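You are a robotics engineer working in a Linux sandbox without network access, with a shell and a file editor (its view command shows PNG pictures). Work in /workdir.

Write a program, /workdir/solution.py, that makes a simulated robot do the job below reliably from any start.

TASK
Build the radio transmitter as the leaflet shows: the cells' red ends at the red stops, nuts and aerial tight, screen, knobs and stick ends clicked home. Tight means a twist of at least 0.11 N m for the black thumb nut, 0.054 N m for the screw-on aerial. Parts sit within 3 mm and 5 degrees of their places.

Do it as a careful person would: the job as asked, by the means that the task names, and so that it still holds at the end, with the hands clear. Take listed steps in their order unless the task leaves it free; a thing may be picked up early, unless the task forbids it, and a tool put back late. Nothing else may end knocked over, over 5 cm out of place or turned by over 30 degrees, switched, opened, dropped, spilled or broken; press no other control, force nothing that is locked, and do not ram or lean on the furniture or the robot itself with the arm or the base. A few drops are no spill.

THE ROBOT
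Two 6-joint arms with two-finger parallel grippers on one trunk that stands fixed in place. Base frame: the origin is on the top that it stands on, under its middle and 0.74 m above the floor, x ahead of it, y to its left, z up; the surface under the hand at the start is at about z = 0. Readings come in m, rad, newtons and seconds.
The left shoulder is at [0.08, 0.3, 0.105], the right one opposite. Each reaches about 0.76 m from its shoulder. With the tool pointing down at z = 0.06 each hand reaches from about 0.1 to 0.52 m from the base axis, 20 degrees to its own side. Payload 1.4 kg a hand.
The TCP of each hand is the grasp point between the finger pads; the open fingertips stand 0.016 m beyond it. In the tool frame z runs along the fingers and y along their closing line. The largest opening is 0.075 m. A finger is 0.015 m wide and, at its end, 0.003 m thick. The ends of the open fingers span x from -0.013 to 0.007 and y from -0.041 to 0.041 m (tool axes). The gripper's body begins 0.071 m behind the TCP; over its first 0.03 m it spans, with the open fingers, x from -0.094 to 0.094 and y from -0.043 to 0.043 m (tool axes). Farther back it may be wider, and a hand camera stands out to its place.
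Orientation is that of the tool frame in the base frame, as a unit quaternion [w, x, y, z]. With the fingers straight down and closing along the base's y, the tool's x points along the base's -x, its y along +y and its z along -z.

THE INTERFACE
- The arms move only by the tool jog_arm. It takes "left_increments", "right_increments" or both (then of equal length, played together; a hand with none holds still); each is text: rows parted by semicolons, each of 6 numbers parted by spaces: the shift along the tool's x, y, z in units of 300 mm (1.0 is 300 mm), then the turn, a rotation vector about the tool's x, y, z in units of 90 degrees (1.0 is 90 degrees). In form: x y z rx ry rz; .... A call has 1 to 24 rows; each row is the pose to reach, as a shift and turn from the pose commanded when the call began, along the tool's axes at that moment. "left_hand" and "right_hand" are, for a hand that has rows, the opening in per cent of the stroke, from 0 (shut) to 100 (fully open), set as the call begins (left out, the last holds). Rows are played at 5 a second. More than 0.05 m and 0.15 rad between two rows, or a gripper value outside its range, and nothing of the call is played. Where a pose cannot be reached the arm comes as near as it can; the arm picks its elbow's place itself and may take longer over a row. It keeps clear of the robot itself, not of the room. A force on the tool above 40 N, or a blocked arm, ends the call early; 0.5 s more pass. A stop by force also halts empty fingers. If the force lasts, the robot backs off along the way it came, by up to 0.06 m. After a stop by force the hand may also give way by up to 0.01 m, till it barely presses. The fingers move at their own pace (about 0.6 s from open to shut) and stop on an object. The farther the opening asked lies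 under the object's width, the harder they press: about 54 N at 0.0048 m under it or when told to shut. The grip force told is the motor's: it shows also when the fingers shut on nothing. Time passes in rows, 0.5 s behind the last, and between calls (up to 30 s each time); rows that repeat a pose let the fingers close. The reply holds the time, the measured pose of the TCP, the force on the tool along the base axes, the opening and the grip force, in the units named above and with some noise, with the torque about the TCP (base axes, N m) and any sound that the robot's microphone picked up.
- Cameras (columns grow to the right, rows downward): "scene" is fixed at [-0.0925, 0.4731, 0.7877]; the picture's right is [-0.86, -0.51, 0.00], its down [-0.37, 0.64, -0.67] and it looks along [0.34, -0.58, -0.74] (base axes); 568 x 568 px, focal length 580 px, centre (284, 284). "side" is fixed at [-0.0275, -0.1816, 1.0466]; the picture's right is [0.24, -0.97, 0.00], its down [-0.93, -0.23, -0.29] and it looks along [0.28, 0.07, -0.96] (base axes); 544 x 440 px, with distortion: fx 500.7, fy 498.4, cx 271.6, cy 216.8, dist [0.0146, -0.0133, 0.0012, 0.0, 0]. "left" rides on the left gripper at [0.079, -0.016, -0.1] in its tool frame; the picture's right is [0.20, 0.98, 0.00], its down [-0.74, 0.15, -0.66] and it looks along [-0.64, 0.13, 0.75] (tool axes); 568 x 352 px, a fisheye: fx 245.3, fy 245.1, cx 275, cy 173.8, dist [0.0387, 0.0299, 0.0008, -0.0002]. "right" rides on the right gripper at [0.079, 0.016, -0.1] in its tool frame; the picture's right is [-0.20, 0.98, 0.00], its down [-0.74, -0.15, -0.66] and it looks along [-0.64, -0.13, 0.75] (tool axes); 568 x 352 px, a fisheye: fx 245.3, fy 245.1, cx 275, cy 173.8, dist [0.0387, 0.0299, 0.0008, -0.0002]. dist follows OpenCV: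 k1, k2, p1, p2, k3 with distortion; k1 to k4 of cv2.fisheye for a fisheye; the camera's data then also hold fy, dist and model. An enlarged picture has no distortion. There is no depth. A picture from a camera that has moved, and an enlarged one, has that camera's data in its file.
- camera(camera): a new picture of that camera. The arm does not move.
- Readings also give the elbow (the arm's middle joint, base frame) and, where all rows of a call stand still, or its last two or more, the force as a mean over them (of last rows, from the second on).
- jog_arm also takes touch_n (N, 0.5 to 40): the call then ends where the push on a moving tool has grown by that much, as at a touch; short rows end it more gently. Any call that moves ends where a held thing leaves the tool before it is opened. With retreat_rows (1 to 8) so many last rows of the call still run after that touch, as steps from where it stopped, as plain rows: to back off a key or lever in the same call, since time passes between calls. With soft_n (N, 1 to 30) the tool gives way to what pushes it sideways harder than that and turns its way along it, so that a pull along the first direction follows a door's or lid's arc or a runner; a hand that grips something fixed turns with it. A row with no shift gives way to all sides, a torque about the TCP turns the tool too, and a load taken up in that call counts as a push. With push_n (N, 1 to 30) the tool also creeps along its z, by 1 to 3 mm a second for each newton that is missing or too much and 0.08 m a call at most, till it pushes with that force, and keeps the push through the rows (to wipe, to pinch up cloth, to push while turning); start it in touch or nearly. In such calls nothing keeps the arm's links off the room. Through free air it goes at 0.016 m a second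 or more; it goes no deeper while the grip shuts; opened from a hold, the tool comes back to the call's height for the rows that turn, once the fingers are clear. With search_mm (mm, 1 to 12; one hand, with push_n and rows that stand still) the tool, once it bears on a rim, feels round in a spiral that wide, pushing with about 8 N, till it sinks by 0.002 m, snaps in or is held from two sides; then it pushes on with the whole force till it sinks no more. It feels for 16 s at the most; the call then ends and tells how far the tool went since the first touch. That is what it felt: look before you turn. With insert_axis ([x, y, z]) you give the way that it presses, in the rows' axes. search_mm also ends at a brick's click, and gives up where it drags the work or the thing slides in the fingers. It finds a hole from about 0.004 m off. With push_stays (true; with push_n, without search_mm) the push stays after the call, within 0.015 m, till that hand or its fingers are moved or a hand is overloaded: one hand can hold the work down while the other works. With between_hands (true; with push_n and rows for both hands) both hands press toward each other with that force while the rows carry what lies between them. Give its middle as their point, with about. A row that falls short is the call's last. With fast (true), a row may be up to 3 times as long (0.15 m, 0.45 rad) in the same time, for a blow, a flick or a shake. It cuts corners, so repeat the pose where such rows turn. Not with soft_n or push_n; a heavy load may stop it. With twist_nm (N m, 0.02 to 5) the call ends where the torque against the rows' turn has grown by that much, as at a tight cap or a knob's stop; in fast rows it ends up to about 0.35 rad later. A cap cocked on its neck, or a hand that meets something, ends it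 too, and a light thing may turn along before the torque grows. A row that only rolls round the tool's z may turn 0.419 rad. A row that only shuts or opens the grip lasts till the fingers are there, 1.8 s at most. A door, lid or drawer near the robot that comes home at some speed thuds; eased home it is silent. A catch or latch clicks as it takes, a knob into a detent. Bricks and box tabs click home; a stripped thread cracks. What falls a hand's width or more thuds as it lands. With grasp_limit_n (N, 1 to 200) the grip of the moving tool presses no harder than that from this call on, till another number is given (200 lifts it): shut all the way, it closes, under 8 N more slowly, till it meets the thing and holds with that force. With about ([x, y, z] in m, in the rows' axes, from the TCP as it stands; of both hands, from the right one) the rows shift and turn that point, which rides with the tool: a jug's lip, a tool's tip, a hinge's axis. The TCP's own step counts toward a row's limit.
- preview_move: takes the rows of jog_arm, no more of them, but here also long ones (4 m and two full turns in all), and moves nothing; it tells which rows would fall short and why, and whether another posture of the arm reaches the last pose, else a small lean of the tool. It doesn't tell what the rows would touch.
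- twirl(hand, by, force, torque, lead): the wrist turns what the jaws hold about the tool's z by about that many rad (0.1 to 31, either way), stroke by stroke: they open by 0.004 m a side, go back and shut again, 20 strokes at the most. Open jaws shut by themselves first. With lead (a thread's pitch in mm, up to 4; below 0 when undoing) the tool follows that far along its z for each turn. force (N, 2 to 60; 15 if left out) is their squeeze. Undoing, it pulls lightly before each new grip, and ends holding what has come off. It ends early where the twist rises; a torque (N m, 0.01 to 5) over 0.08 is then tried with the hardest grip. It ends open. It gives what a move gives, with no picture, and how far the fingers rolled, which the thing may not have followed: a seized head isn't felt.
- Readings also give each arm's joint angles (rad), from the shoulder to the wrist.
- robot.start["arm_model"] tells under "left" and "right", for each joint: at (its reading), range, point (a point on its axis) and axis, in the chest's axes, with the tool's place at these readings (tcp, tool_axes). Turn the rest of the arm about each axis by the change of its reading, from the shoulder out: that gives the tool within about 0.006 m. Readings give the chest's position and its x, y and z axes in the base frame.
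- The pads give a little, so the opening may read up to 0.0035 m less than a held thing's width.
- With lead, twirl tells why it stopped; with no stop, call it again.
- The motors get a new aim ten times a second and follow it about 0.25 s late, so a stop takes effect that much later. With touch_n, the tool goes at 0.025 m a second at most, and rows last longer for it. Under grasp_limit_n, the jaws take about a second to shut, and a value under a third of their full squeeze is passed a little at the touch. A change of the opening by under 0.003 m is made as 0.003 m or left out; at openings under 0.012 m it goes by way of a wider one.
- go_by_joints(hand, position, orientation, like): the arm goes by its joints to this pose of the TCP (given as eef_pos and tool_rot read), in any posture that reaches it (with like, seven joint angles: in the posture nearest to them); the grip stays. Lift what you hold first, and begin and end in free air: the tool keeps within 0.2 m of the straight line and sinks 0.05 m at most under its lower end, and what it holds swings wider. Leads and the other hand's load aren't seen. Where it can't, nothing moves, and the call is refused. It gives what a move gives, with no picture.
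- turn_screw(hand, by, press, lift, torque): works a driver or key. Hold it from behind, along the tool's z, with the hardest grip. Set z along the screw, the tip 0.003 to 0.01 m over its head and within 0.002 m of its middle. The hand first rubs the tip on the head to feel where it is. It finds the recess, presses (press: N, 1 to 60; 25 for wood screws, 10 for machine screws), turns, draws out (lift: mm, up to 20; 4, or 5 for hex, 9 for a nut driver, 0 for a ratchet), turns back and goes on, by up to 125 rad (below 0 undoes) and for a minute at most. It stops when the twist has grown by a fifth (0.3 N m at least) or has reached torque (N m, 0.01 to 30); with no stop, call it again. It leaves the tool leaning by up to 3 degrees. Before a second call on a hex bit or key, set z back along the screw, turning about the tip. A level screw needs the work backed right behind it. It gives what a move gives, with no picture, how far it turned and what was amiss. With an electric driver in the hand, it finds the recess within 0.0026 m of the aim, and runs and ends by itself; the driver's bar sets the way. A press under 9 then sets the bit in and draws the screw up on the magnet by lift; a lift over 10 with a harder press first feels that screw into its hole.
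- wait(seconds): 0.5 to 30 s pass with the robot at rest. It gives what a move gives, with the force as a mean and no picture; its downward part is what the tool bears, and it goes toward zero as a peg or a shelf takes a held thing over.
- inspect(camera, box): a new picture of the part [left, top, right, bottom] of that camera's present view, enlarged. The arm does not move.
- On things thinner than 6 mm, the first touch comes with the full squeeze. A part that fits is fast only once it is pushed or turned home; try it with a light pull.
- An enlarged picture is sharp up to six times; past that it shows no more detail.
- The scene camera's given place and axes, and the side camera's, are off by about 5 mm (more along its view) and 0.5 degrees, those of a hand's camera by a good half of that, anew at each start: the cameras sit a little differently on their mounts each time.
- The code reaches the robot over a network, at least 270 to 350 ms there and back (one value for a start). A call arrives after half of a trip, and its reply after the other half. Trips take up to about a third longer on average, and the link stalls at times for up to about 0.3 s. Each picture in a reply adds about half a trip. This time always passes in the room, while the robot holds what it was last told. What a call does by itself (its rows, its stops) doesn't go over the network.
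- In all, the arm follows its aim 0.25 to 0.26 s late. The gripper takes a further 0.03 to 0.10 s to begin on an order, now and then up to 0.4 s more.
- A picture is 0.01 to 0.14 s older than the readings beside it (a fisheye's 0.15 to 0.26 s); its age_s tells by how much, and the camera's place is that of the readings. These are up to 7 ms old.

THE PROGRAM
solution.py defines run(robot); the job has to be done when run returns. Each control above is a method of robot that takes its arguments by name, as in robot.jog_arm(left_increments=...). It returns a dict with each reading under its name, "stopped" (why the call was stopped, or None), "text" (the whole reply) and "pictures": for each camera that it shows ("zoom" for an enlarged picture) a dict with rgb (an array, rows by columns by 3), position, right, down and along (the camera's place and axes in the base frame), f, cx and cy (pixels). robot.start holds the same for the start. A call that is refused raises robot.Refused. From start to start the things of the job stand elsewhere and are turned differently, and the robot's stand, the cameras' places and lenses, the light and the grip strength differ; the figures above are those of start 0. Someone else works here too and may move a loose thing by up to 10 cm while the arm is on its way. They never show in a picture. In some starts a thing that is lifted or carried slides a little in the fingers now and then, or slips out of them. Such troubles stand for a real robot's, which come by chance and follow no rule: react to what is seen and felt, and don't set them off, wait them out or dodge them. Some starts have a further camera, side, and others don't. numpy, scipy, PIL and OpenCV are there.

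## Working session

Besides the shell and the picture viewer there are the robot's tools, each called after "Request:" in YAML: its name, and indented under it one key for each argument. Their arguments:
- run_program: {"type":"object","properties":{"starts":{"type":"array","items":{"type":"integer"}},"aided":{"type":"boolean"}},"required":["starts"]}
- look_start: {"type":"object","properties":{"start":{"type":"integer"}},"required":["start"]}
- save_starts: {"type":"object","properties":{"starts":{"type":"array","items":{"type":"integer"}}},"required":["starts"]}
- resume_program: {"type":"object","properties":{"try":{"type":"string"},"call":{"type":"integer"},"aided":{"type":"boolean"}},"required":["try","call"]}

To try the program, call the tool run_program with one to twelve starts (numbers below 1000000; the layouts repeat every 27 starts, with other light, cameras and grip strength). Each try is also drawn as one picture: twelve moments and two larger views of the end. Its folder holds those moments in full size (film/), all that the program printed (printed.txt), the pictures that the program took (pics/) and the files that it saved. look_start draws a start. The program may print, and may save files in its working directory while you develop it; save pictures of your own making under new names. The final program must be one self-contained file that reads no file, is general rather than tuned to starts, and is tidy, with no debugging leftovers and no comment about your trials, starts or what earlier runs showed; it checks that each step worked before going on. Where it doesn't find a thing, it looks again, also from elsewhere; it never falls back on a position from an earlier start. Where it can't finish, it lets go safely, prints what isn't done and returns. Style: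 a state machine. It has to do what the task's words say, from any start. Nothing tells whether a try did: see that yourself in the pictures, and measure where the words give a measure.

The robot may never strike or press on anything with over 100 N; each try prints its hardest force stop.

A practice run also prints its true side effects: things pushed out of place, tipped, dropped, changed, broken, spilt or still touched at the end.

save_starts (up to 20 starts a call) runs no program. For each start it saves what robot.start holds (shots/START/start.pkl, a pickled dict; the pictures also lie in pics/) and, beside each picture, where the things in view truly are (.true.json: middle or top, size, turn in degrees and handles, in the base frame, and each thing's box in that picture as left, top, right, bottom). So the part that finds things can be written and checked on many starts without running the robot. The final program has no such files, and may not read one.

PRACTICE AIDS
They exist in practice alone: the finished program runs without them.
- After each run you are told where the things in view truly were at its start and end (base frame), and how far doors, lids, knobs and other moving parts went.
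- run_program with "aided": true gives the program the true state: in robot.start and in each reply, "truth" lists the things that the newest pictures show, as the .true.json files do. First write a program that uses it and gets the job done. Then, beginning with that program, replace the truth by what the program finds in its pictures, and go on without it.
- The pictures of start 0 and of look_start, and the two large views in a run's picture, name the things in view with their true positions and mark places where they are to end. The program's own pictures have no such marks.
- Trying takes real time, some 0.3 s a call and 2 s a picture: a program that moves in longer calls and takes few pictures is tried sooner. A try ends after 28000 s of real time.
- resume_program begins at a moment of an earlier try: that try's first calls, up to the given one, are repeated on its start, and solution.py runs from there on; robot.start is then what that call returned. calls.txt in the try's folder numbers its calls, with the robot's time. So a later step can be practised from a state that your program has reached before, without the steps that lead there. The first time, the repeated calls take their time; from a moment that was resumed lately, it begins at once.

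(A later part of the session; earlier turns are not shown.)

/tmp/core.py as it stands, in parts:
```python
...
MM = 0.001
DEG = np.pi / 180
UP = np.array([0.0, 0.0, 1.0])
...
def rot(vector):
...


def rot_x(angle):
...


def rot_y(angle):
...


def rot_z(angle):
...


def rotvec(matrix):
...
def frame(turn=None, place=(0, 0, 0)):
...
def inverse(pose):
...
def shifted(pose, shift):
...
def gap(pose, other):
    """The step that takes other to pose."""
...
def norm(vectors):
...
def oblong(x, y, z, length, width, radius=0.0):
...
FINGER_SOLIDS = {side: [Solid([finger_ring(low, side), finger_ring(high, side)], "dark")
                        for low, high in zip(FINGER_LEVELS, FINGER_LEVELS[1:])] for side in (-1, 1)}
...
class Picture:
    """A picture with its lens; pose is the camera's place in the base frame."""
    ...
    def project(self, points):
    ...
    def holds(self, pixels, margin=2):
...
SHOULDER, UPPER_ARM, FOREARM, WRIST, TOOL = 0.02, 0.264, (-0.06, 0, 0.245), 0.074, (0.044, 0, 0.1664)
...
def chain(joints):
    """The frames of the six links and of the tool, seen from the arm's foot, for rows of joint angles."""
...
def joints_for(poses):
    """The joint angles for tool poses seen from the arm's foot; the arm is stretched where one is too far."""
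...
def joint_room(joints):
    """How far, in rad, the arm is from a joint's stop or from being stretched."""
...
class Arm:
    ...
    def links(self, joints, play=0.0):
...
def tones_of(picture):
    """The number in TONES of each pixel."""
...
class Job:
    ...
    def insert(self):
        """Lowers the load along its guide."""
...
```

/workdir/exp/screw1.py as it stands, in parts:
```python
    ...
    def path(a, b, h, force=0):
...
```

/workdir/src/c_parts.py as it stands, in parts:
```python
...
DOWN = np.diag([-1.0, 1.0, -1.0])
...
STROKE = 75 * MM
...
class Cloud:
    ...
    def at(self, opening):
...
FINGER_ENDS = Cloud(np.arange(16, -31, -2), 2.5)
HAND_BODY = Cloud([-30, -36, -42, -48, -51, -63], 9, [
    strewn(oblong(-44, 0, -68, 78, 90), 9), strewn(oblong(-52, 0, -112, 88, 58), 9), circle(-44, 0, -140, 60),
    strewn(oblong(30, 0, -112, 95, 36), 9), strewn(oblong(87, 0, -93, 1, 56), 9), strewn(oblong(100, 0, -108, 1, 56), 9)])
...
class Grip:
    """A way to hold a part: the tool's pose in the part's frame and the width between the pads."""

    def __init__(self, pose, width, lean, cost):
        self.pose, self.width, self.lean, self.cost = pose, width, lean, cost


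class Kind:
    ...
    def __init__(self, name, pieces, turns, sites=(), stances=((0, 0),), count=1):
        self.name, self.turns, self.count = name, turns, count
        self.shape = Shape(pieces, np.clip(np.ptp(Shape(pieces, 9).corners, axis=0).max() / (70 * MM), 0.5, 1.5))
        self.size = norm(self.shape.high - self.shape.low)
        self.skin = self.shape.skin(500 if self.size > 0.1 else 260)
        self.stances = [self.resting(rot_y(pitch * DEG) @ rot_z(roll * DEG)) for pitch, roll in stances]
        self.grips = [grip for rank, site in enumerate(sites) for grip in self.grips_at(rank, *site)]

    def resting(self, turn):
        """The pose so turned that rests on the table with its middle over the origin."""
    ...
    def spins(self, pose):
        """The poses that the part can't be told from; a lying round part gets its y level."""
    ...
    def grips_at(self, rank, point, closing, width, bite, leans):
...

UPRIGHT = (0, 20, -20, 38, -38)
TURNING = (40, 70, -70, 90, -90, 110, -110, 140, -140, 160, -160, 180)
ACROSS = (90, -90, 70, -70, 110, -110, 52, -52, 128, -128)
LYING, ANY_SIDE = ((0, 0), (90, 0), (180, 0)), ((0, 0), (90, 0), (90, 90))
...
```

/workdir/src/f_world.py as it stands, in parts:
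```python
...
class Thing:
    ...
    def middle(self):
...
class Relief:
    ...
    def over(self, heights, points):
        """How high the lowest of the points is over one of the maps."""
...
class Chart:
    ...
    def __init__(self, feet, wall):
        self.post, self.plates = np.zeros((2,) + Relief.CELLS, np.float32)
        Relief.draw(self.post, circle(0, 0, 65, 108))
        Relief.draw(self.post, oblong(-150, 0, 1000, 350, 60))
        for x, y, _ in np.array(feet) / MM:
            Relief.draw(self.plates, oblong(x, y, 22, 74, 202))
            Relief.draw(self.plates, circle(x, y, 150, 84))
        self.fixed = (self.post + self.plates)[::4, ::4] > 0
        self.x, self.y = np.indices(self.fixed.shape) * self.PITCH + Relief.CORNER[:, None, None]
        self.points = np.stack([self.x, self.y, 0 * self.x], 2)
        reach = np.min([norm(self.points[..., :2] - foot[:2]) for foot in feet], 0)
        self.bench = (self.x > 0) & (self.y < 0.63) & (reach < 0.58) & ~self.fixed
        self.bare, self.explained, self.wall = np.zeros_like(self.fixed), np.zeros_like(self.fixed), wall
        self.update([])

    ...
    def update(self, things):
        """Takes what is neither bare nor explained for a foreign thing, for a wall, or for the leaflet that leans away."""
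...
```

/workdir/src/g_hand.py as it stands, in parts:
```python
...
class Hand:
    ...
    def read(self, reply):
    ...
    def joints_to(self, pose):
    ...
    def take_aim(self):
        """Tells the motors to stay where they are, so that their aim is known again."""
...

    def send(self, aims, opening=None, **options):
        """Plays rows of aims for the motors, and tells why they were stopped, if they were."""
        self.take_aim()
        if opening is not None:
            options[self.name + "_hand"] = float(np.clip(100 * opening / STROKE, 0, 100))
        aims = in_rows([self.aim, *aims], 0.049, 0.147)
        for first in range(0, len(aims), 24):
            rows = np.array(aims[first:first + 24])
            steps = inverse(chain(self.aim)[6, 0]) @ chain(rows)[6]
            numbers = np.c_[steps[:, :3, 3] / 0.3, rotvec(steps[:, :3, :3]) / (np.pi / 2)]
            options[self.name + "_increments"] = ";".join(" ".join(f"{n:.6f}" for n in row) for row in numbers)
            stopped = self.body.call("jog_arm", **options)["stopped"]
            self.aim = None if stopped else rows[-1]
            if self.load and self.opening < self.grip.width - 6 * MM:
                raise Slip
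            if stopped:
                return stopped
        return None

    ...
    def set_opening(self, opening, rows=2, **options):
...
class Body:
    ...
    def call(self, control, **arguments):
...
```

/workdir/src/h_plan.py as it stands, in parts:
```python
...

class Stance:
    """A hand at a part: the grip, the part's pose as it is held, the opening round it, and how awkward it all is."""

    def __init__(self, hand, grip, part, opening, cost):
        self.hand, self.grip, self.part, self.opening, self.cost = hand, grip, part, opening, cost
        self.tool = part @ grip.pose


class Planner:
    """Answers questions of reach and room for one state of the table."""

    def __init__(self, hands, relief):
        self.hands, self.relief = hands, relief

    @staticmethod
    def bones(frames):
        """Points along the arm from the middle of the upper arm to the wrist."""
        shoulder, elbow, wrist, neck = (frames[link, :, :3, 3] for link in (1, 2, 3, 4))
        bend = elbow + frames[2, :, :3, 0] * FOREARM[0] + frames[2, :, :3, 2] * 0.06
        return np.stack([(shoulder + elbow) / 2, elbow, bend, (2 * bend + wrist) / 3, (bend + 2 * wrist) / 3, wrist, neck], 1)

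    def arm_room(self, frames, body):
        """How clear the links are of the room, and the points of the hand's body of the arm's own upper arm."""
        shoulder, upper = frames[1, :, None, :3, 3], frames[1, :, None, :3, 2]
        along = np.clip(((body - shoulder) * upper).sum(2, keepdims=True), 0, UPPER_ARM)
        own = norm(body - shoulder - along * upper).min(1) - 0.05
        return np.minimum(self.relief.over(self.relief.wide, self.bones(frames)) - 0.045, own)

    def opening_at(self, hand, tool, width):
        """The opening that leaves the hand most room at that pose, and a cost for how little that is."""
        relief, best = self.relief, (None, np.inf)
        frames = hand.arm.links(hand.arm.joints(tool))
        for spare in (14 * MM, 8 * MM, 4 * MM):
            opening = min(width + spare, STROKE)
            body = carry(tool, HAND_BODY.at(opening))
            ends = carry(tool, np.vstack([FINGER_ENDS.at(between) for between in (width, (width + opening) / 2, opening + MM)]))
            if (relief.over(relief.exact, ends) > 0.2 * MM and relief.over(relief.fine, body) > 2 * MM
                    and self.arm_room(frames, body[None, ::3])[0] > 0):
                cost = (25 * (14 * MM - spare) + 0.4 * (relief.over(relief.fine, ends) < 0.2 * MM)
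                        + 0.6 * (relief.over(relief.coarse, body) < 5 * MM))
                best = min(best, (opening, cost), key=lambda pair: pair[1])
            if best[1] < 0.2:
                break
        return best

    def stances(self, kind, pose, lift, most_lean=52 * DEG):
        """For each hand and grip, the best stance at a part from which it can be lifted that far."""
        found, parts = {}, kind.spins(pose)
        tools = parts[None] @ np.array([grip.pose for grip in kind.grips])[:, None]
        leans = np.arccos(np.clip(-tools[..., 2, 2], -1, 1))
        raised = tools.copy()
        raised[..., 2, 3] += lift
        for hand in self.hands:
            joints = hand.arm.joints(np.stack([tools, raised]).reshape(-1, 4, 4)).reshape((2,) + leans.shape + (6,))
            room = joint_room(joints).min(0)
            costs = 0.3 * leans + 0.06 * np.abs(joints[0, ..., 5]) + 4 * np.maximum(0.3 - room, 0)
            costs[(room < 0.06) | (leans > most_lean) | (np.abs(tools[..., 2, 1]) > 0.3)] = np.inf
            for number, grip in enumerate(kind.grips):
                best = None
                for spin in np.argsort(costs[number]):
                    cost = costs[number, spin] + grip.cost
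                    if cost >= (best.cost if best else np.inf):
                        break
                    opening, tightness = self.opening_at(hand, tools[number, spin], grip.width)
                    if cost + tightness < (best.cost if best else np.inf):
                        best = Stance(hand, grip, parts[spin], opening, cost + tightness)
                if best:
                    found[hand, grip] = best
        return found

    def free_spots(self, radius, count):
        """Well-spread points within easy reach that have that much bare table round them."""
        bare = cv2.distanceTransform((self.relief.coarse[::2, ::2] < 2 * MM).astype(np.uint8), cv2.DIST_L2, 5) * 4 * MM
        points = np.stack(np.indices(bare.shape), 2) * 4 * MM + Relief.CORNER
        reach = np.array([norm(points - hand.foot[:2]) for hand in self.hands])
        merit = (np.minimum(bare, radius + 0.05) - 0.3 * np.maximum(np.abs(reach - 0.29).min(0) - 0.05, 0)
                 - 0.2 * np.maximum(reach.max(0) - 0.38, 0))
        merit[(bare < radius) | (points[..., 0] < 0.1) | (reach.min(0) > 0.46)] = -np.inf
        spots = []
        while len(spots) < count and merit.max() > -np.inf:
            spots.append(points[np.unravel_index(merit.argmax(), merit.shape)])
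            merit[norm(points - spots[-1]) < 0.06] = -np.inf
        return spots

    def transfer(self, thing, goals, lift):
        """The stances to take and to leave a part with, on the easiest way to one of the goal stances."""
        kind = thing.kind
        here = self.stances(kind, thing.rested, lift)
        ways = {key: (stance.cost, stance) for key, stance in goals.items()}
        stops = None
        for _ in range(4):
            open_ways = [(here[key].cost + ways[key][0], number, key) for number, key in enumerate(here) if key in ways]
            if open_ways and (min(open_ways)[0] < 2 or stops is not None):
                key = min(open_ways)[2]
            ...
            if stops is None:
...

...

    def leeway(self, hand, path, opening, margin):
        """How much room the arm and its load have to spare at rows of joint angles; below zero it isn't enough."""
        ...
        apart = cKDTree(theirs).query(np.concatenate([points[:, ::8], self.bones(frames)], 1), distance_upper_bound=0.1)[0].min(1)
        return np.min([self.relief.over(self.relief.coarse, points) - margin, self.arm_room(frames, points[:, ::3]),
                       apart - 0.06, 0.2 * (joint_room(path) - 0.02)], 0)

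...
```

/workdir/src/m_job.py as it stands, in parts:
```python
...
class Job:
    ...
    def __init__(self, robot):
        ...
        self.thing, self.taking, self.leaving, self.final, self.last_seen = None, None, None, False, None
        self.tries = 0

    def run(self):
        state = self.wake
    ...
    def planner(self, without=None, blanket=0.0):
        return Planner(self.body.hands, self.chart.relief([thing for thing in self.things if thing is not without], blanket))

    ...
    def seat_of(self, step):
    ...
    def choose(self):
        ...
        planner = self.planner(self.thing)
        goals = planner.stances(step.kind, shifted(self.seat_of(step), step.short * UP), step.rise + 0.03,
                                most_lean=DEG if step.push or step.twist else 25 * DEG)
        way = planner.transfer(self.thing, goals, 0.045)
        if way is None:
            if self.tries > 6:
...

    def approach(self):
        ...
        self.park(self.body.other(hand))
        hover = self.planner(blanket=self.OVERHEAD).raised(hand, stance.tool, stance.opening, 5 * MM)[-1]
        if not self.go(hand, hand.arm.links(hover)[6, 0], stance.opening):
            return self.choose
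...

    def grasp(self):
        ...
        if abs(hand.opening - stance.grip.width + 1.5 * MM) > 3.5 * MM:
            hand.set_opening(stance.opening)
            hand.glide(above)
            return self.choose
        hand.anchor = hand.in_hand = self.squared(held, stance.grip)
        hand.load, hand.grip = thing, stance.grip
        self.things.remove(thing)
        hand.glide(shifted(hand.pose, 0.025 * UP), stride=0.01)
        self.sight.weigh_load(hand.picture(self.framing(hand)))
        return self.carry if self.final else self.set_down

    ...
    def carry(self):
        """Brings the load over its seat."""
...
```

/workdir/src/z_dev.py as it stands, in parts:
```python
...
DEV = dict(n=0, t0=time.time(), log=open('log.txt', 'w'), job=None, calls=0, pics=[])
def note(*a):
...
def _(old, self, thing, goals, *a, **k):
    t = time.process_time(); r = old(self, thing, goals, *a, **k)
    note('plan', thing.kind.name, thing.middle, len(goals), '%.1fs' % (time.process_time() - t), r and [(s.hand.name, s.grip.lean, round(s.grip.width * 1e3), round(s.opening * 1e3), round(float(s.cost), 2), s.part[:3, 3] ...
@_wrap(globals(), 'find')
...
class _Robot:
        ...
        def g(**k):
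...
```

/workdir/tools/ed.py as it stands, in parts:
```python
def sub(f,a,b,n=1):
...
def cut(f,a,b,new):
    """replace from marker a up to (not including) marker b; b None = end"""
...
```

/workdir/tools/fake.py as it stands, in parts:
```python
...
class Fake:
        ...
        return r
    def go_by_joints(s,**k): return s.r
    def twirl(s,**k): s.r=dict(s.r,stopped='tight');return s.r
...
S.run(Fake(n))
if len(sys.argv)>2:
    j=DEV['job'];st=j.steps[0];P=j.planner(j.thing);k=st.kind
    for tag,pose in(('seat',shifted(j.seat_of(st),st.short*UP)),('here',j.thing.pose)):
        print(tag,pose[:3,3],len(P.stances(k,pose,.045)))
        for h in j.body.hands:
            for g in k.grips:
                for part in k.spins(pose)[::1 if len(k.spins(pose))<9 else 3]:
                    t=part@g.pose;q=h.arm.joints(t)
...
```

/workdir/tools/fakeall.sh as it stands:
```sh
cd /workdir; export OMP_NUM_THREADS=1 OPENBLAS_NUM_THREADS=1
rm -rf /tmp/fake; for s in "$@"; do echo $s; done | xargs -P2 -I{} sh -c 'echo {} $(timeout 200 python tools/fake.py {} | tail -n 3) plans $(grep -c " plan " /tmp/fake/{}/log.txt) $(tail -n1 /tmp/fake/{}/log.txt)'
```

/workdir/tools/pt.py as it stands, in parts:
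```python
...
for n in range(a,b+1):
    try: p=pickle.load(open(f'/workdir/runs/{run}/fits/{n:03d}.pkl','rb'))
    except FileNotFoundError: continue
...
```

View /workdir/view/m.jpg

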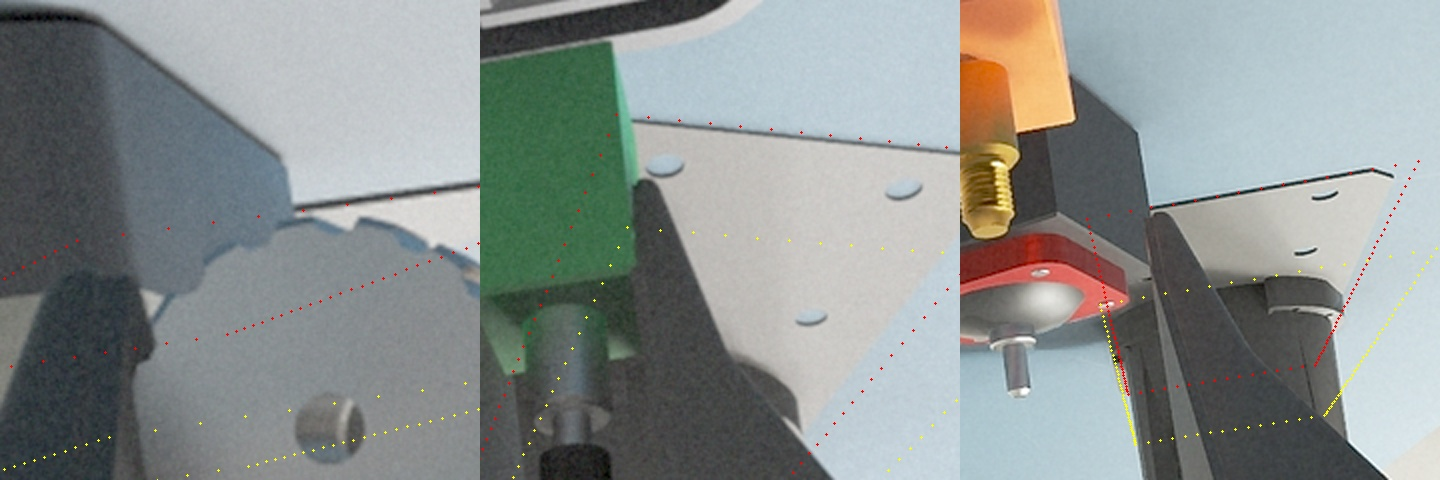

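```bash
cd /workdir && export OMP_NUM_THREADS=1 OPENBLAS_NUM_THREADS=1 && PYTHONPATH=tools python - <<'E'
from ed import *
sub('f_world.py','oblong(x, y, 22, 74, 202)','oblong(x, y, 2, 73, 201, 6)')
sub('c_parts.py','''        self.grips = [grip for rank, site in enumerate(sites) for grip in self.grips_at(rank, *site)]
''','''        self.grips = [grip for rank, site in enumerate(sites) for grip in self.grips_at(rank, *site)]
        self.rough_grips = [grip for rest in self.stances if not turns and abs(rest[2, 2]) < 0.7 for grip in self.fetches(rest)]
''')
sub('c_parts.py','''

UPRIGHT = (0, 20''','''
    def fetches(self, rest):
        """Rough grips for a round part that lies in a tight place: tilted, by its ends, or askew."""
        across, length = self.grips[-1].width, self.shape.high[2] - self.shape.low[2]
        ways = [(0, tilt, across, 0.5) for tilt in (-15, 15)] + [(90, 0, length, 0.8)]
        ways += [(swing, 0, across + 2 * MM, 1.3) for swing in (-22, 22)]
        ways += [(swing, 0, length + 1.5 * MM, 1.3) for swing in (70, 110) if length < 0.03]
        for (swing, tilt, width, cost), flip, lean in itertools.product(ways, (0, 180), (0, 20, -20, 38, -38, -48)):
            turn = rot_z((swing + flip) * DEG) @ DOWN @ rot_x(tilt * DEG) @ rot_y(lean * DEG)
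            tool = frame(turn, carry(rest, self.shape.middle)) @ frame(None, [0, 0, -12 * MM])
            tool[2, 3] += max(1.1 * MM - carry(tool, FINGER_ENDS.at(width + 6 * MM))[:, 2].min(), 0)
            yield Grip(inverse(rest) @ tool, width, lean, cost, rough=True)


UPRIGHT = (0, 20''')
sub('c_parts.py','''    def __init__(self, pose, width, lean, cost):
        self.pose, self.width, self.lean, self.cost = pose, width, lean, cost''','''    def __init__(self, pose, width, lean, cost, rough=False):
        self.pose, self.width, self.lean, self.cost, self.rough = pose, width, lean, cost, rough''')
cut('h_plan.py','class Planner:','    @staticmethod\n    def bones','''class Planner:
    """Answers questions of reach and room for one state of the table; barred lists stances that have failed."""

    def __init__(self, hands, relief, barred=()):
        self.hands, self.relief, self.barred = hands, relief, barred

''')
cut('h_plan.py','    def arm_room(','    def free_spots','''    @staticmethod
    def own_room(frames, body):
        """How far the points of the hand are from the middle of the arm's own upper arm."""
        shoulder, upper = frames[1, :, None, :3, 3], frames[1, :, None, :3, 2]
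        along = np.clip(((body - shoulder) * upper).sum(2, keepdims=True), 0, UPPER_ARM)
        return norm(body - shoulder - along * upper).min(1)

    def arm_room(self, frames):
        return self.relief.over(self.relief.wide, self.bones(frames)) - 0.045

    def elbow_room(self, frames, body):
        """How far the points of the hand keep outside the zone round the robot that its controller may forbid."""
        feet = [np.hypot(norm(body[..., :2] - hand.foot[:2]), np.maximum(body[..., 2] - 0.09, 0)).min(1) for hand in self.hands]
        return np.minimum(self.own_room(frames, body) - 0.048, np.min(feet, 0) - 0.066)

    def opening_at(self, hand, tool, grip):
        """The opening that leaves the hand most room at that pose, and a cost for how little that is."""
        relief, width, best = self.relief, grip.width, (None, np.inf)
        frames = hand.arm.links(hand.arm.joints(tool))
        for spare in (10 * MM, 7 * MM) if grip.rough else (14 * MM, 8 * MM, 4 * MM):
            opening = min(width + spare, STROKE)
            body = carry(tool, HAND_BODY.at(opening))
            ends = carry(tool, np.vstack([FINGER_ENDS.at(between) for between in (width, (width + opening) / 2, opening + MM)]))
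            if relief.over(relief.exact, ends) > 0.2 * MM and relief.over(relief.fine, body) > 2 * MM and self.arm_room(frames)[0] > 0:
                elbow_room = self.elbow_room(frames, np.vstack([body[::3], ends[::40]])[None])[0]
                cost = (25 * (14 * MM - spare) + 0.4 * (relief.over(relief.fine, ends) < 0.2 * MM)
                        + 0.6 * (relief.over(relief.coarse, body) < 5 * MM) + 70 * max(0.015 - elbow_room, 0))
                if elbow_room > -0.015:
                    best = min(best, (opening, cost), key=lambda pair: pair[1])
            if best[1] < 0.2:
                break
        return best

    def is_barred(self, hand, tool):
        return any(stance.hand is hand and norm(gap(stance.tool, tool) * [1, 1, 1, 0.04, 0.04, 0.04]) < 6 * MM for stance in self.barred)

    def stances(self, kind, grips, pose, lift, most_lean=52 * DEG, least_room=0.06):
        """For each hand and grip, the best stance at a part from which it can be lifted that far."""
        found, parts = {}, kind.spins(pose)
        tools = parts[None] @ np.array([grip.pose for grip in grips])[:, None]
        leans = np.arccos(np.clip(-tools[..., 2, 2], -1, 1))
        raised = tools.copy()
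        raised[..., 2, 3] += lift
        for hand in self.hands:
            joints = hand.arm.joints(np.stack([tools, raised]).reshape(-1, 4, 4)).reshape((2,) + leans.shape + (6,))
            room = joint_room(joints).min(0)
            costs = 0.3 * leans + 0.06 * np.abs(joints[0, ..., 5]) + 4 * np.maximum(0.3 - room, 0)
            costs[(room < least_room) | (leans > most_lean) | (np.abs(tools[..., 2, 1]) > 0.3)] = np.inf
            for number, grip in enumerate(grips):
                best = None
                for spin in np.argsort(costs[number]):
                    cost = costs[number, spin] + grip.cost
                    if cost >= (best.cost if best else np.inf):
                        break
                    opening, tightness = self.opening_at(hand, tools[number, spin], grip)
                    if cost + tightness < (best.cost if best else np.inf) and not self.is_barred(hand, tools[number, spin]):
                        best = Stance(hand, grip, parts[spin], opening, cost + tightness)
                if best:
                    found[hand, grip] = best
        return found

''')
cut('h_plan.py','    def transfer(','    def leeway','''    def transfer(self, thing, goals):
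        """The stances to take and to leave a part with, on the easiest way to one of the goal stances."""
        kind, pose = thing.kind, thing.rested
        here = self.stances(kind, kind.grips, pose, LIFT)
        ways = {key: (stance.cost, stance) for key, stance in goals.items()}

        def easiest():
            return min(((here[key].cost + ways[key][0], here[key], ways[key][1]) for key in here if key in ways),
                       key=lambda way: way[0], default=(np.inf, None, None))

        if easiest()[0] > 1.8 and goals:
            grips = kind.grips
            if abs(pose[2, 2]) < 0.7 and kind.rough_grips and min([9] + [stance.cost for stance in here.values()]) > 1.2:
                here.update(self.stances(kind, kind.rough_grips, pose, LIFT))
                grips = grips + list({grip: None for _, grip in here if grip.rough})
            stops = self.stops(thing, grips)
            for stop in stops * 4:
                onward = [stance.cost + ways[key][0] for key, stance in stop.items() if key in ways and not stance.grip.rough]
                for key, stance in stop.items() if onward else ():
                    cost = min(onward) + stance.cost + 1
                    if cost < ways.get(key, (np.inf,))[0]:
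                        ways[key] = cost, stance
        return easiest()[1:]

    def stops(self, thing, grips):
        """The stances at places on the table where the part could be set down on its way."""
        kind = thing.kind
        rests = [rest for rest in kind.stances if rest is kind.stances[0] or thing.pose[2, 2] < 0.7 and abs(rest[2, 2]) < 0.7]
        stops = []
        for spot in self.free_spots(kind.size / 2 + 8 * MM, 9):
            for rest in rests:
                lying = abs(rest[2, 2]) < 0.7
                for yaw in np.arange(0, 360 if lying else 360 / (kind.turns or 8), 45) * DEG:
                    stops.append(self.stances(kind, grips if lying else kind.grips, frame(rot_z(yaw), [*spot, 0]) @ rest, LIFT,
                                              least_room=0.16))
        return stops

''')
sub('h_plan.py','''self.arm_room(frames, points[:, ::3]),
                       apart - 0.06,''','''self.arm_room(frames),
                       self.elbow_room(frames, points[:, ::3]) - 3 * MM, apart - 0.06,''')
sub('h_plan.py','''class Stance:''','''LIFT = 0.045


class Stance:''')
sub('g_hand.py','''    def send(self''','''    def rows(self, start, joints):
        """The text of the rows that lead from one posture through the others."""
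        steps = inverse(chain(start)[6, 0]) @ chain(joints)[6]
        numbers = np.c_[steps[:, :3, 3] / 0.3, rotvec(steps[:, :3, :3]) / (np.pi / 2)]
        return {self.name + "_increments": ";".join(" ".join(f"{n:.6f}" for n in row) for row in numbers)}

    def reaches(self, pose):
        """Whether the robot's controller lets the hand take that pose."""
        self.take_aim()
        rows = self.rows(self.aim, np.linspace(self.aim, self.joints_to(pose), 5)[1:])
        return "no clear posture" not in self.body.robot.preview_move(**rows)["text"]

    def send(self''')
cut('g_hand.py','            steps = inverse(chain(self.aim)[6, 0]) @ chain(rows)[6]','            self.aim = None if stopped','''            stopped = self.body.call("jog_arm", **self.rows(self.aim, rows), **options)["stopped"]
''')
sub('m_job.py','''if thing is not without], blanket))''','''if thing is not without], blanket),
                       self.barred)''')
sub('m_job.py','''        self.tries = 0

    def run''','''        self.tries, self.barred = 0, []

    def run''')
sub('m_job.py','''        goals = planner.stances(step.kind, shifted(self.seat_of(step), step.short * UP), step.rise + 0.03,
                                most_lean=DEG if step.push or step.twist else 25 * DEG)
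        way = planner.transfer(self.thing, goals, 0.045)
        if way is None:''','''        goals = planner.stances(step.kind, step.kind.grips, shifted(self.seat_of(step), step.short * UP), step.rise + 0.025,
                                most_lean=DEG if step.push or step.twist else 25 * DEG)
        way = planner.transfer(self.thing, goals)
        if way[0] is None:''')
sub('m_job.py','''        hover = self.planner(blanket=self.OVERHEAD).raised(hand, stance.tool, stance.opening, 5 * MM)[-1]
''','''        hand.set_opening(stance.opening)
        for other in (stance, self.leaving):
            if not hand.reaches(shifted(other.tool, -2 * MM * UP)):
                self.barred.append(other)
                self.tries -= 0.9
                return self.choose
        hover = self.planner(blanket=self.OVERHEAD).raised(hand, stance.tool, stance.opening, 5 * MM)[-1]
''')
sub('m_job.py','''        self.tries = 0
        return self.choose''','''        self.tries, self.barred = 0, []
        return self.choose''')
sub('z_dev.py',"r and [(s.hand.name, s.grip.lean,","r[0] and [(s.hand.name, s.grip.lean, 'rough' * s.grip.rough,")
s=open('tools/fake.py').read()
s=s.replace('''    def go_by_joints''','''    def preview_move(s,**k):
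        j=S.DEV['job'];name=list(k)[0].split('_')[0];h=[x for x in j.body.hands if x.name==name][0];v=np.array(list(k.values())[0].split(';')[-1].split(),float)
        T=h.reading@S.frame(S.rot(v[3:]*np.pi/2),v[:3]*.3);fr=np.array([[shifted(f[0],h.foot)] for f in chain(joints_for(shifted(T,-h.foot)))])
        room=j.planner().elbow_room(fr,carry(T,np.vstack([HAND_BODY.at(h.opening),FINGER_ENDS.at(h.opening)]))[None])[0]
        if room<-.003: S.note('BARRED',room)
        return {'text':'no clear posture' if room<-.003 else 'ok'}
    def go_by_joints''')
s=s[:s.index("if len(sys.argv)>2:")]+'''j=DEV['job']
if j.steps and j.thing:
    st=j.steps[0];P=j.planner(j.thing);k=st.kind;t=j.thing;seat=shifted(j.seat_of(st),st.short*UP)
    print('at',t.middle[:2].round(2),'z%.1f'%t.pose[2,2],'here',len(P.stances(k,k.grips,t.rested,LIFT)),'rough',k.rough_grips and len(P.stances(k,k.rough_grips,t.rested,LIFT)),'seat',seat[:2,3].round(2),
      [(h.name[0],g.lean) for h,g in P.stances(k,k.grips,seat,st.rise+.025,most_lean=DEG if st.push or st.twist else 25*DEG)],'spots',len(P.free_spots(k.size/2+.008,9)))
'''
open('tools/fake.py','w').write(s)
E
bash tools/build.sh src/z_dev.py; time bash tools/fakeall.sh $(seq 0 26) 2>&1 | cut -c1-260
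```

```text
2333 solution.py
1 plans 25 635 934.2 end real 34 cpu 36
0 plans 27 621 887.0 end real 42 cpu 44
3 plans 23 594 856.0 end real 30 cpu 31
2 Not done: the aerial would not go in at [ 0.17 -0.46] z-0.1 here 1 rough 14 seat [ 0.23 -0.03] [('l', 0), ('r', 0)] spots 9 plans 36 586 841.4 end real 54 cpu 55
4 Not done: no way to bring the cell to its place at [ 0.18 -0.1 ] z0.0 here 24 rough 52 seat [0.16 0.18] [] spots 9 plans 8 234 359.4 end real 22 cpu 24
5 Not done: the aerial would not go in at [ 0.34 -0.32] z-0.1 here 1 rough 11 seat [0.34 0.15] [('l', 0)] spots 9 plans 37 636 919.6 end real 45 cpu 47
6 plans 26 609 867.4 end real 44 cpu 44
7 Not done: no way to bring the module to its place at [ 0.55 -0.22] z1.0 here 0 rough [] seat [0.26 0.1 ] [('l', 0), ('l', 0), ('l', 20), ('l', -20), ('r', 0), ('r', -20)] spots 9 plans 9 234 338.6 end real 19 cpu 20
8 plans 23 585 826.2 end real 26 cpu 28
9 Not done: no way to bring the thumb nut to its place at [ 0.27 -0.23] z1.0 here 9 rough 4 seat [0.45 0.07] [] spots 9 plans 17 397 590.8 end real 23 cpu 25
10 plans 26 650 937.0 end real 36 cpu 37
11 plans 24 612 882.4 end real 34 cpu 36
12 Not done: the stick end would not go in at [ 0.08 -0.11] z0.0 here 3 rough 33 seat [0.14 0.09] [('l', 0), ('r', 0)] spots 9 plans 27 450 652.4 end real 38 cpu 39
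13 plans 22 586 863.6 end real 28 cpu 29
14 plans 24 610 872.0 end real 30 cpu 31
15 plans 25 631 920.6 end real 30 cpu 32
16 Not done: no way to bring the stick end to its place at [ 0.14 -0.29] z0.0 here 0 rough 0 seat [0.31 0.06] [('l', 0), ('r', 0)] spots 9 plans 26 571 797.0 end real 36 cpu 38
17 Not done: the cell would not go in at [ 0.14 -0.3 ] z0.0 here 8 rough 11 seat [ 0.29 -0.19] [('r', 70)] spots 9 plans 16 199 287.8 end real 68 cpu 69
18 plans 25 637 917.6 end real 34 cpu 36
20 Not done: no way to bring the toggle to its place at [ 0.16 -0.48] z1.0 here 6 rough [] seat [ 0.44 -0.11] [] spots 9 plans 10 259 376.4 end real 22 cpu 24
21 Not done: the toggle would not go in at [ 0.15 -0.26] z1.0 here 6 rough [] seat [0.34 0.09] [('l', 0), ('l', 20), ('l', -20), ('r', -20)] spots 9 plans 18 241 353.8 end real 27 cpu 28
19 Not done: no way to bring the stick end to its place at [ 0.15 -0.3 ] z0.0 here 0 rough 0 seat [0.3 0.16] [('l', 0)] spots 9 plans 35 611 885.2 end real 58 cpu 59
22 plans 29 709 1038.0 end real 37 cpu 38
24 Not done: no way to bring the cell to its place at [ 0.26 -0.1 ] z0.0 here 32 rough 48 seat [0.21 0.19] [] spots 9 plans 7 205 293.8 end real 19 cpu 20
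23 Not done: no way to bring the cell to its place at [ 0.14 -0.31] z0.0 here 0 rough 1 seat [ 0.24 -0.18] [('l', -110), ('r', -90), ('r', -70), ('r', -90), ('r', 70), ('r', -70)] spots 9 plans 23 213 310.4 end real 84 cpu 85
25 plans 23 606 882.8 end real 30 cpu 32
26 plans 28 684 987.2 end real 38 cpu 39
real	9m2.606s
user	16m56.714s
sys	0m13.122s
```

```bash
cd /workdir && df -h . | tail -1; du -sh runs; grep -n "find\|sweep\|==" runs/011_start13/log.txt | head -48 | cut -c1-190; cat tools/mo.py; sed -n 1,40p tools/findtest.py
```

```text
/dev/vda        252G  4.7G   77G   6% /
2.0G	runs
1:   0    0.0 == wake board real 0 cpu 1
8:  10    7.2 find back shell 4 3.2s 0.59 [0.194, -0.137] z1.0 0.57 [0.174, -0.134] z1.0
9:  10    7.2 find face shell 4 0.0s
13:  16   21.4 sweep [3, 4, 5] wall -0.42
14:  16   21.4 find back shell 3 1.1s 0.87 [0.207, -0.164] z1.0
15:  16   21.4 find face shell 3 0.3s 0.90 [0.429, -0.077] z1.0
16:  16   21.4 == calibrate board real 33 cpu 8
51:  55  120.6 == survey board real 132 cpu 16
76: 102  197.3 sweep [22, 23, 24, 25, 26, 27, 28, 29, 30, 31, 32, 33, 34, 35, 36, 37, 38, 39, 40, 41, 42, 43, 44] wall -0.822
77: 102  197.3 find board 23 2.0s 0.82 [0.265, 0.118] z1.0 0.55 [0.547, -0.461] z1.0
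78: 102  197.3 find red gimbal 23 0.4s
79: 102  197.3 find blue gimbal 23 4.7s 0.82 [0.477, 0.104] z1.0 0.76 [0.115, -0.006] z1.0 0.59 [0.452, -0.232] z1.0 0.59 [0.257, 0.526] z1.0
80: 102  197.3 find module 23 0.7s 0.89 [0.377, -0.213] z1.0 0.50 [0.255, 0.529] z1.0
81: 102  197.3 find cell 23 0.6s 0.96 [0.331, -0.462] z0.0 0.88 [0.237, -0.313] z-0.1 0.59 [0.51, -0.441] z-0.0 0.52 [0.238, -0.595] z0.1
82: 102  197.3 find screen 23 3.5s 0.86 [0.457, -0.226] z1.0 0.58 [0.255, 0.526] z1.0
83: 102  197.3 find toggle 23 0.2s 0.85 [0.495, -0.427] z1.0 0.83 [0.247, -0.576] z1.0
84: 102  197.3 find knob 23 0.1s 0.85 [0.363, -0.38] z1.0 0.84 [0.332, -0.315] z1.0
85: 102  197.3 find aerial 23 2.1s 0.86 [0.432, -0.591] z-0.1 0.67 [0.257, 0.53] z-0.1
86: 102  197.3 find cell tray 23 0.5s 0.69 [0.246, -0.343] z1.0 0.59 [0.241, -0.354] z1.0
87: 102  197.3 find thumb nut 23 0.8s 0.91 [0.421, -0.534] z1.0 0.90 [0.262, -0.633] z1.0 0.65 [0.254, 0.529] z1.0 0.65 [0.25, -0.195] z1.0
88: 102  197.3 find stick end 23 4.2s 0.91 [0.162, -0.516] z-0.0 0.86 [0.076, -0.536] z-0.1 0.69 [0.227, -0.374] z0.1 0.68 [0.268, 0.531] z-1.0
102: 128  273.3 sweep [45, 46, 47, 48, 49, 50, 51, 52, 53, 54, 55] wall -0.822
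103: 128  273.3 find red gimbal 11 0.3s
112: 146  311.5 sweep [56, 57, 58, 59, 60, 61, 62, 63] wall -0.822
113: 146  311.5 find red gimbal 8 0.0s
114: 146  311.5 == choose board real 329 cpu 44
116: 146  311.5 == approach board real 329 cpu 44
122: 149  317.8 == grasp board real 335 cpu 44
129: 155  326.8 == carry board real 344 cpu 44
131: 156  332.4 == align board real 351 cpu 44
141: 161  337.2 == insert board real 360 cpu 45
146: 164  341.3 == fasten board real 365 cpu 45
149: 167  345.9 == check board real 370 cpu 45
152: 168  345.9 == choose screen real 371 cpu 45
154: 168  345.9 == approach screen real 371 cpu 45
159: 170  351.2 == grasp screen real 377 cpu 46
167: 177  361.3 == carry screen real 388 cpu 46
169: 179  369.8 == align screen real 398 cpu 46
182: 185  375.6 == insert screen real 410 cpu 46
895: 896 1135.4 == fasten screen real 1548 cpu 51
903: 903 1146.7 == check screen real 1565 cpu 51
906: 904 1146.7 == choose cell real 1568 cpu 51
908: 904 1146.7 == approach cell real 1570 cpu 54
913: 906 1152.4 == grasp cell real 1575 cpu 54
920: 912 1161.5 == set_down cell real 1586 cpu 54
928: 920 1175.0 == choose cell real 1605 cpu 54
930: 920 1175.0 == approach cell real 1605 cpu 55
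935: 922 1177.8 == grasp cell real 1609 cpu 55
"""mo.py run n n n ... : montage of overlays"""
import sys,cv2,numpy as np
ims=[]
for a in sys.argv[2:]:
    run=sys.argv[1]
    if ':' in a: run,a=a.split(':')
    im=cv2.imread(f'/workdir/runs/{run}/fits/{int(a):03d}.jpg');cv2.putText(im,a,(4,16),0,.6,(0,255,255),2);ims.append(im)
c=3 if len(ims)!=4 else 2
while len(ims)%c and len(ims)>c: ims.append(0*ims[0])
cv2.imwrite('/workdir/view/m.jpg',np.vstack([np.hstack(ims[i:i+c]) for i in range(0,len(ims),c)]),[1,88])
from tiles import *
from layouts import truth
for s in map(int,sys.argv[1:]):
    T=tiles(s);known=[];tr=truth(s);t0=time.time();ch=Chart(list(dev.BASE.values()),-.42)
    for p in T: ch.add(p,tones_of(p)==1,tones_of(p)>0)
    for kind in TELLTALES:
        ch.update(known)
        t1=time.time();F=find(T,kind,known,ch,lambda p,x:spread_of([2,2,1.5],[.4,.4,.4]),.6)
        def near(t):
            c=min(tr,key=lambda c:norm(np.array(c['centre'])-t.middle));d=norm(np.array(c['centre'])-t.middle)*1e3
            return f"{c['name'].split()[-1]}:{d:.0f}" if d<25 else str(t.middle[:2].round(2))
        print(s,kind.name,'%.1fs'%(time.time()-t1),*['%.2f %s'%(w,near(t)) for w,t in F],sep=' | ');known+=[t for w,t in F[:kind.count]]
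    ch.update(known);R=ch.relief(known);im=np.dstack([np.clip(R.fine[::2,::2]*900,0,255),np.kron(ch.bare*90,np.ones((2,2))),np.kron(ch.bench*90,np.ones((2,2)))]).astype(np.uint8)
    save(f'/workdir/view/m{s}.png',im[::-1,::-1][:480]);print('wall',ch.wall)
```

```bash
cd /workdir && export OMP_NUM_THREADS=1 OPENBLAS_NUM_THREADS=1 && sed -n '182,196p;890,896p' runs/011_start13/log.txt | cut -c1-150; cat src/[a-y]_*.py > /tmp/core.py; cat > tools/offline.py <<'E'
"""helpers to rebuild pictures of a run"""
import pickle,glob,sys
sys.path.insert(0,'/tmp')
from core import *
np.set_printoptions(precision=2,suppress=True,linewidth=200)
class H:
    load=None
def load(run,n,cast={}):
    d=pickle.load(open(f'/workdir/runs/{run}/fits/{n:03d}.pkl','rb'));p=Picture(d['data']);p.pose,p.tool,p.joints,p.play,p.d,p.number=d['pose'],d['tool'],d['joints'],d['play'],d,n
    p.fingers=[(s,p.tool@frame(None,[0,side*d['opening']/2,0])) for side,s in FINGER_SOLIDS.items()];p.hand=H;p.cast=cast.setdefault((run,d['hand']),np.ones(3,np.float32))
    foot=np.array([.06,.3 if d['hand']=='left' else -.3,.105]);fr=chain(d['joints'])[:,0];sh,el=fr[1,:3,3]+foot,fr[2,:3,3]+foot
    p.bones=d.get('bones',np.vstack([np.linspace(sh*[1,1,.4],sh,6),np.linspace(sh,el,6)]));return p
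PAL=np.array([[0,0,0],[60,90,140],[255,0,0],[255,140,0],[255,255,0],[0,220,0],[0,0,255],[50,50,50],[130,130,130],[255,255,255]],np.uint8)
def crops(ps,point,r=60,size=300):
    o=[]
    for p in ps:
        c=p.project(np.array(point))
        if p.holds(c,15):
            u,v=np.clip(c.astype(int),r,p.size-r);a=[cv2.resize(x[v-r:v+r,u-r:u+r],(size,size),interpolation=0) for x in(p.rgb,PAL[tones_of(p)])];cv2.putText(a[0],str(p.number),(3,16),0,.6,(255,255,0),2);o.append(np.vstack(a))
    cv2.imwrite('/workdir/view/m.jpg',np.hstack(o[:5])[...,::-1])
E
PYTHONPATH=tools python - <<'E'
from offline import *
ps=[load('011_start13',n) for n in range(22,45)]
crops(ps,[.477,.104,.03])
E
```

```text
 185  375.6 == insert screen real 410 cpu 46
 186  377.0    glide [-0.1  -0.41 -5.  ] left [-0.03 -0.18  0.92  0.28  0.24  0.1 ]
 187  378.6    glide [-0.03 -0.18 -3.75] left [-0.05 -0.53 -1.77  0.24 -0.01 -0.1 ]
 188  379.6    glide [-0.05 -0.53 -1.77] left [ 0.05 -0.94 -1.77 -0.36  0.12 -0.2 ]
 189  380.6    glide [ 0.05 -0.94 -1.77] left [-0.05 -0.74 -1.67 -0.36  0.12  0.15]
 190  381.6    glide [-0.05 -0.74 -1.67] left [-0.34 -0.58 -1.56 -0.3   0.22  0.09]
 191  382.8    glide [-0.34 -0.58 -1.56] left [-0.07 -0.98 -1.67 -0.46  0.19 -0.16]
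 192  383.8    glide [-0.07 -0.98 -1.67] left [-0.22 -0.88 -1.57 -0.27  0.06 -0.11]
 193  384.9    glide [-0.22 -0.88 -1.57] left [-0.32 -0.97 -1.57 -0.27  0.06 -0.1 ]
 194  385.9    glide [-0.32 -0.97 -1.57] left [-0.32 -0.97 -1.57 -0.27  0.06 -0.1 ]
 195  386.9    glide [-0.32 -0.97 -1.57] left [-0.32 -0.97 -1.57 -0.27  0.06 -0.1 ]
 196  388.1    glide [-0.32 -0.97 -1.57] left [-0.39 -1.02 -1.57 -0.27  0.06 -0.08]
 197  389.1    glide [-0.39 -1.02 -1.57] left [-0.39 -1.02 -1.67 -0.27  0.06 -0.08]
 198  390.1    glide [-0.39 -1.02 -1.67] left [-0.39 -1.02 -1.67 -0.27  0.06 -0.08]
 199  391.1    glide [-0.39 -1.02 -1.67] left [-0.39 -1.02 -1.67 -0.27  0.06 -0.08]
 893 1131.5    glide [-0.84 -0.94 -1.67] left [-0.44 -1.45 -1.06 -0.13  0.24 -0.06]
 894 1132.7    glide [-0.44 -1.45 -1.06] left [-0.74 -1.24 -1.57 -0.26  0.04 -0.2 ]
 895 1133.7    glide [-0.74 -1.24 -1.57] left [-0.84 -0.77 -1.36 -0.14  0.25  0.25]
 895 1133.7 lowered 2.365
 896 1135.4 pressed 2.365
 896 1135.4 == fasten screen real 1548 cpu 51
 897 1137.1 pushed 8 1.764 [-0.6  -0.01 -1.76  0.02  0.28  0.24]Traceback (most recent call last):
  File "<stdin>", line 1, in <module>
  File "/workdir/tools/offline.py", line 4, in <module>
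    from core import *
  File "/tmp/core.py", line 6, in <module>
    import cv2
ModuleNotFoundError: No module named 'cv2'
```

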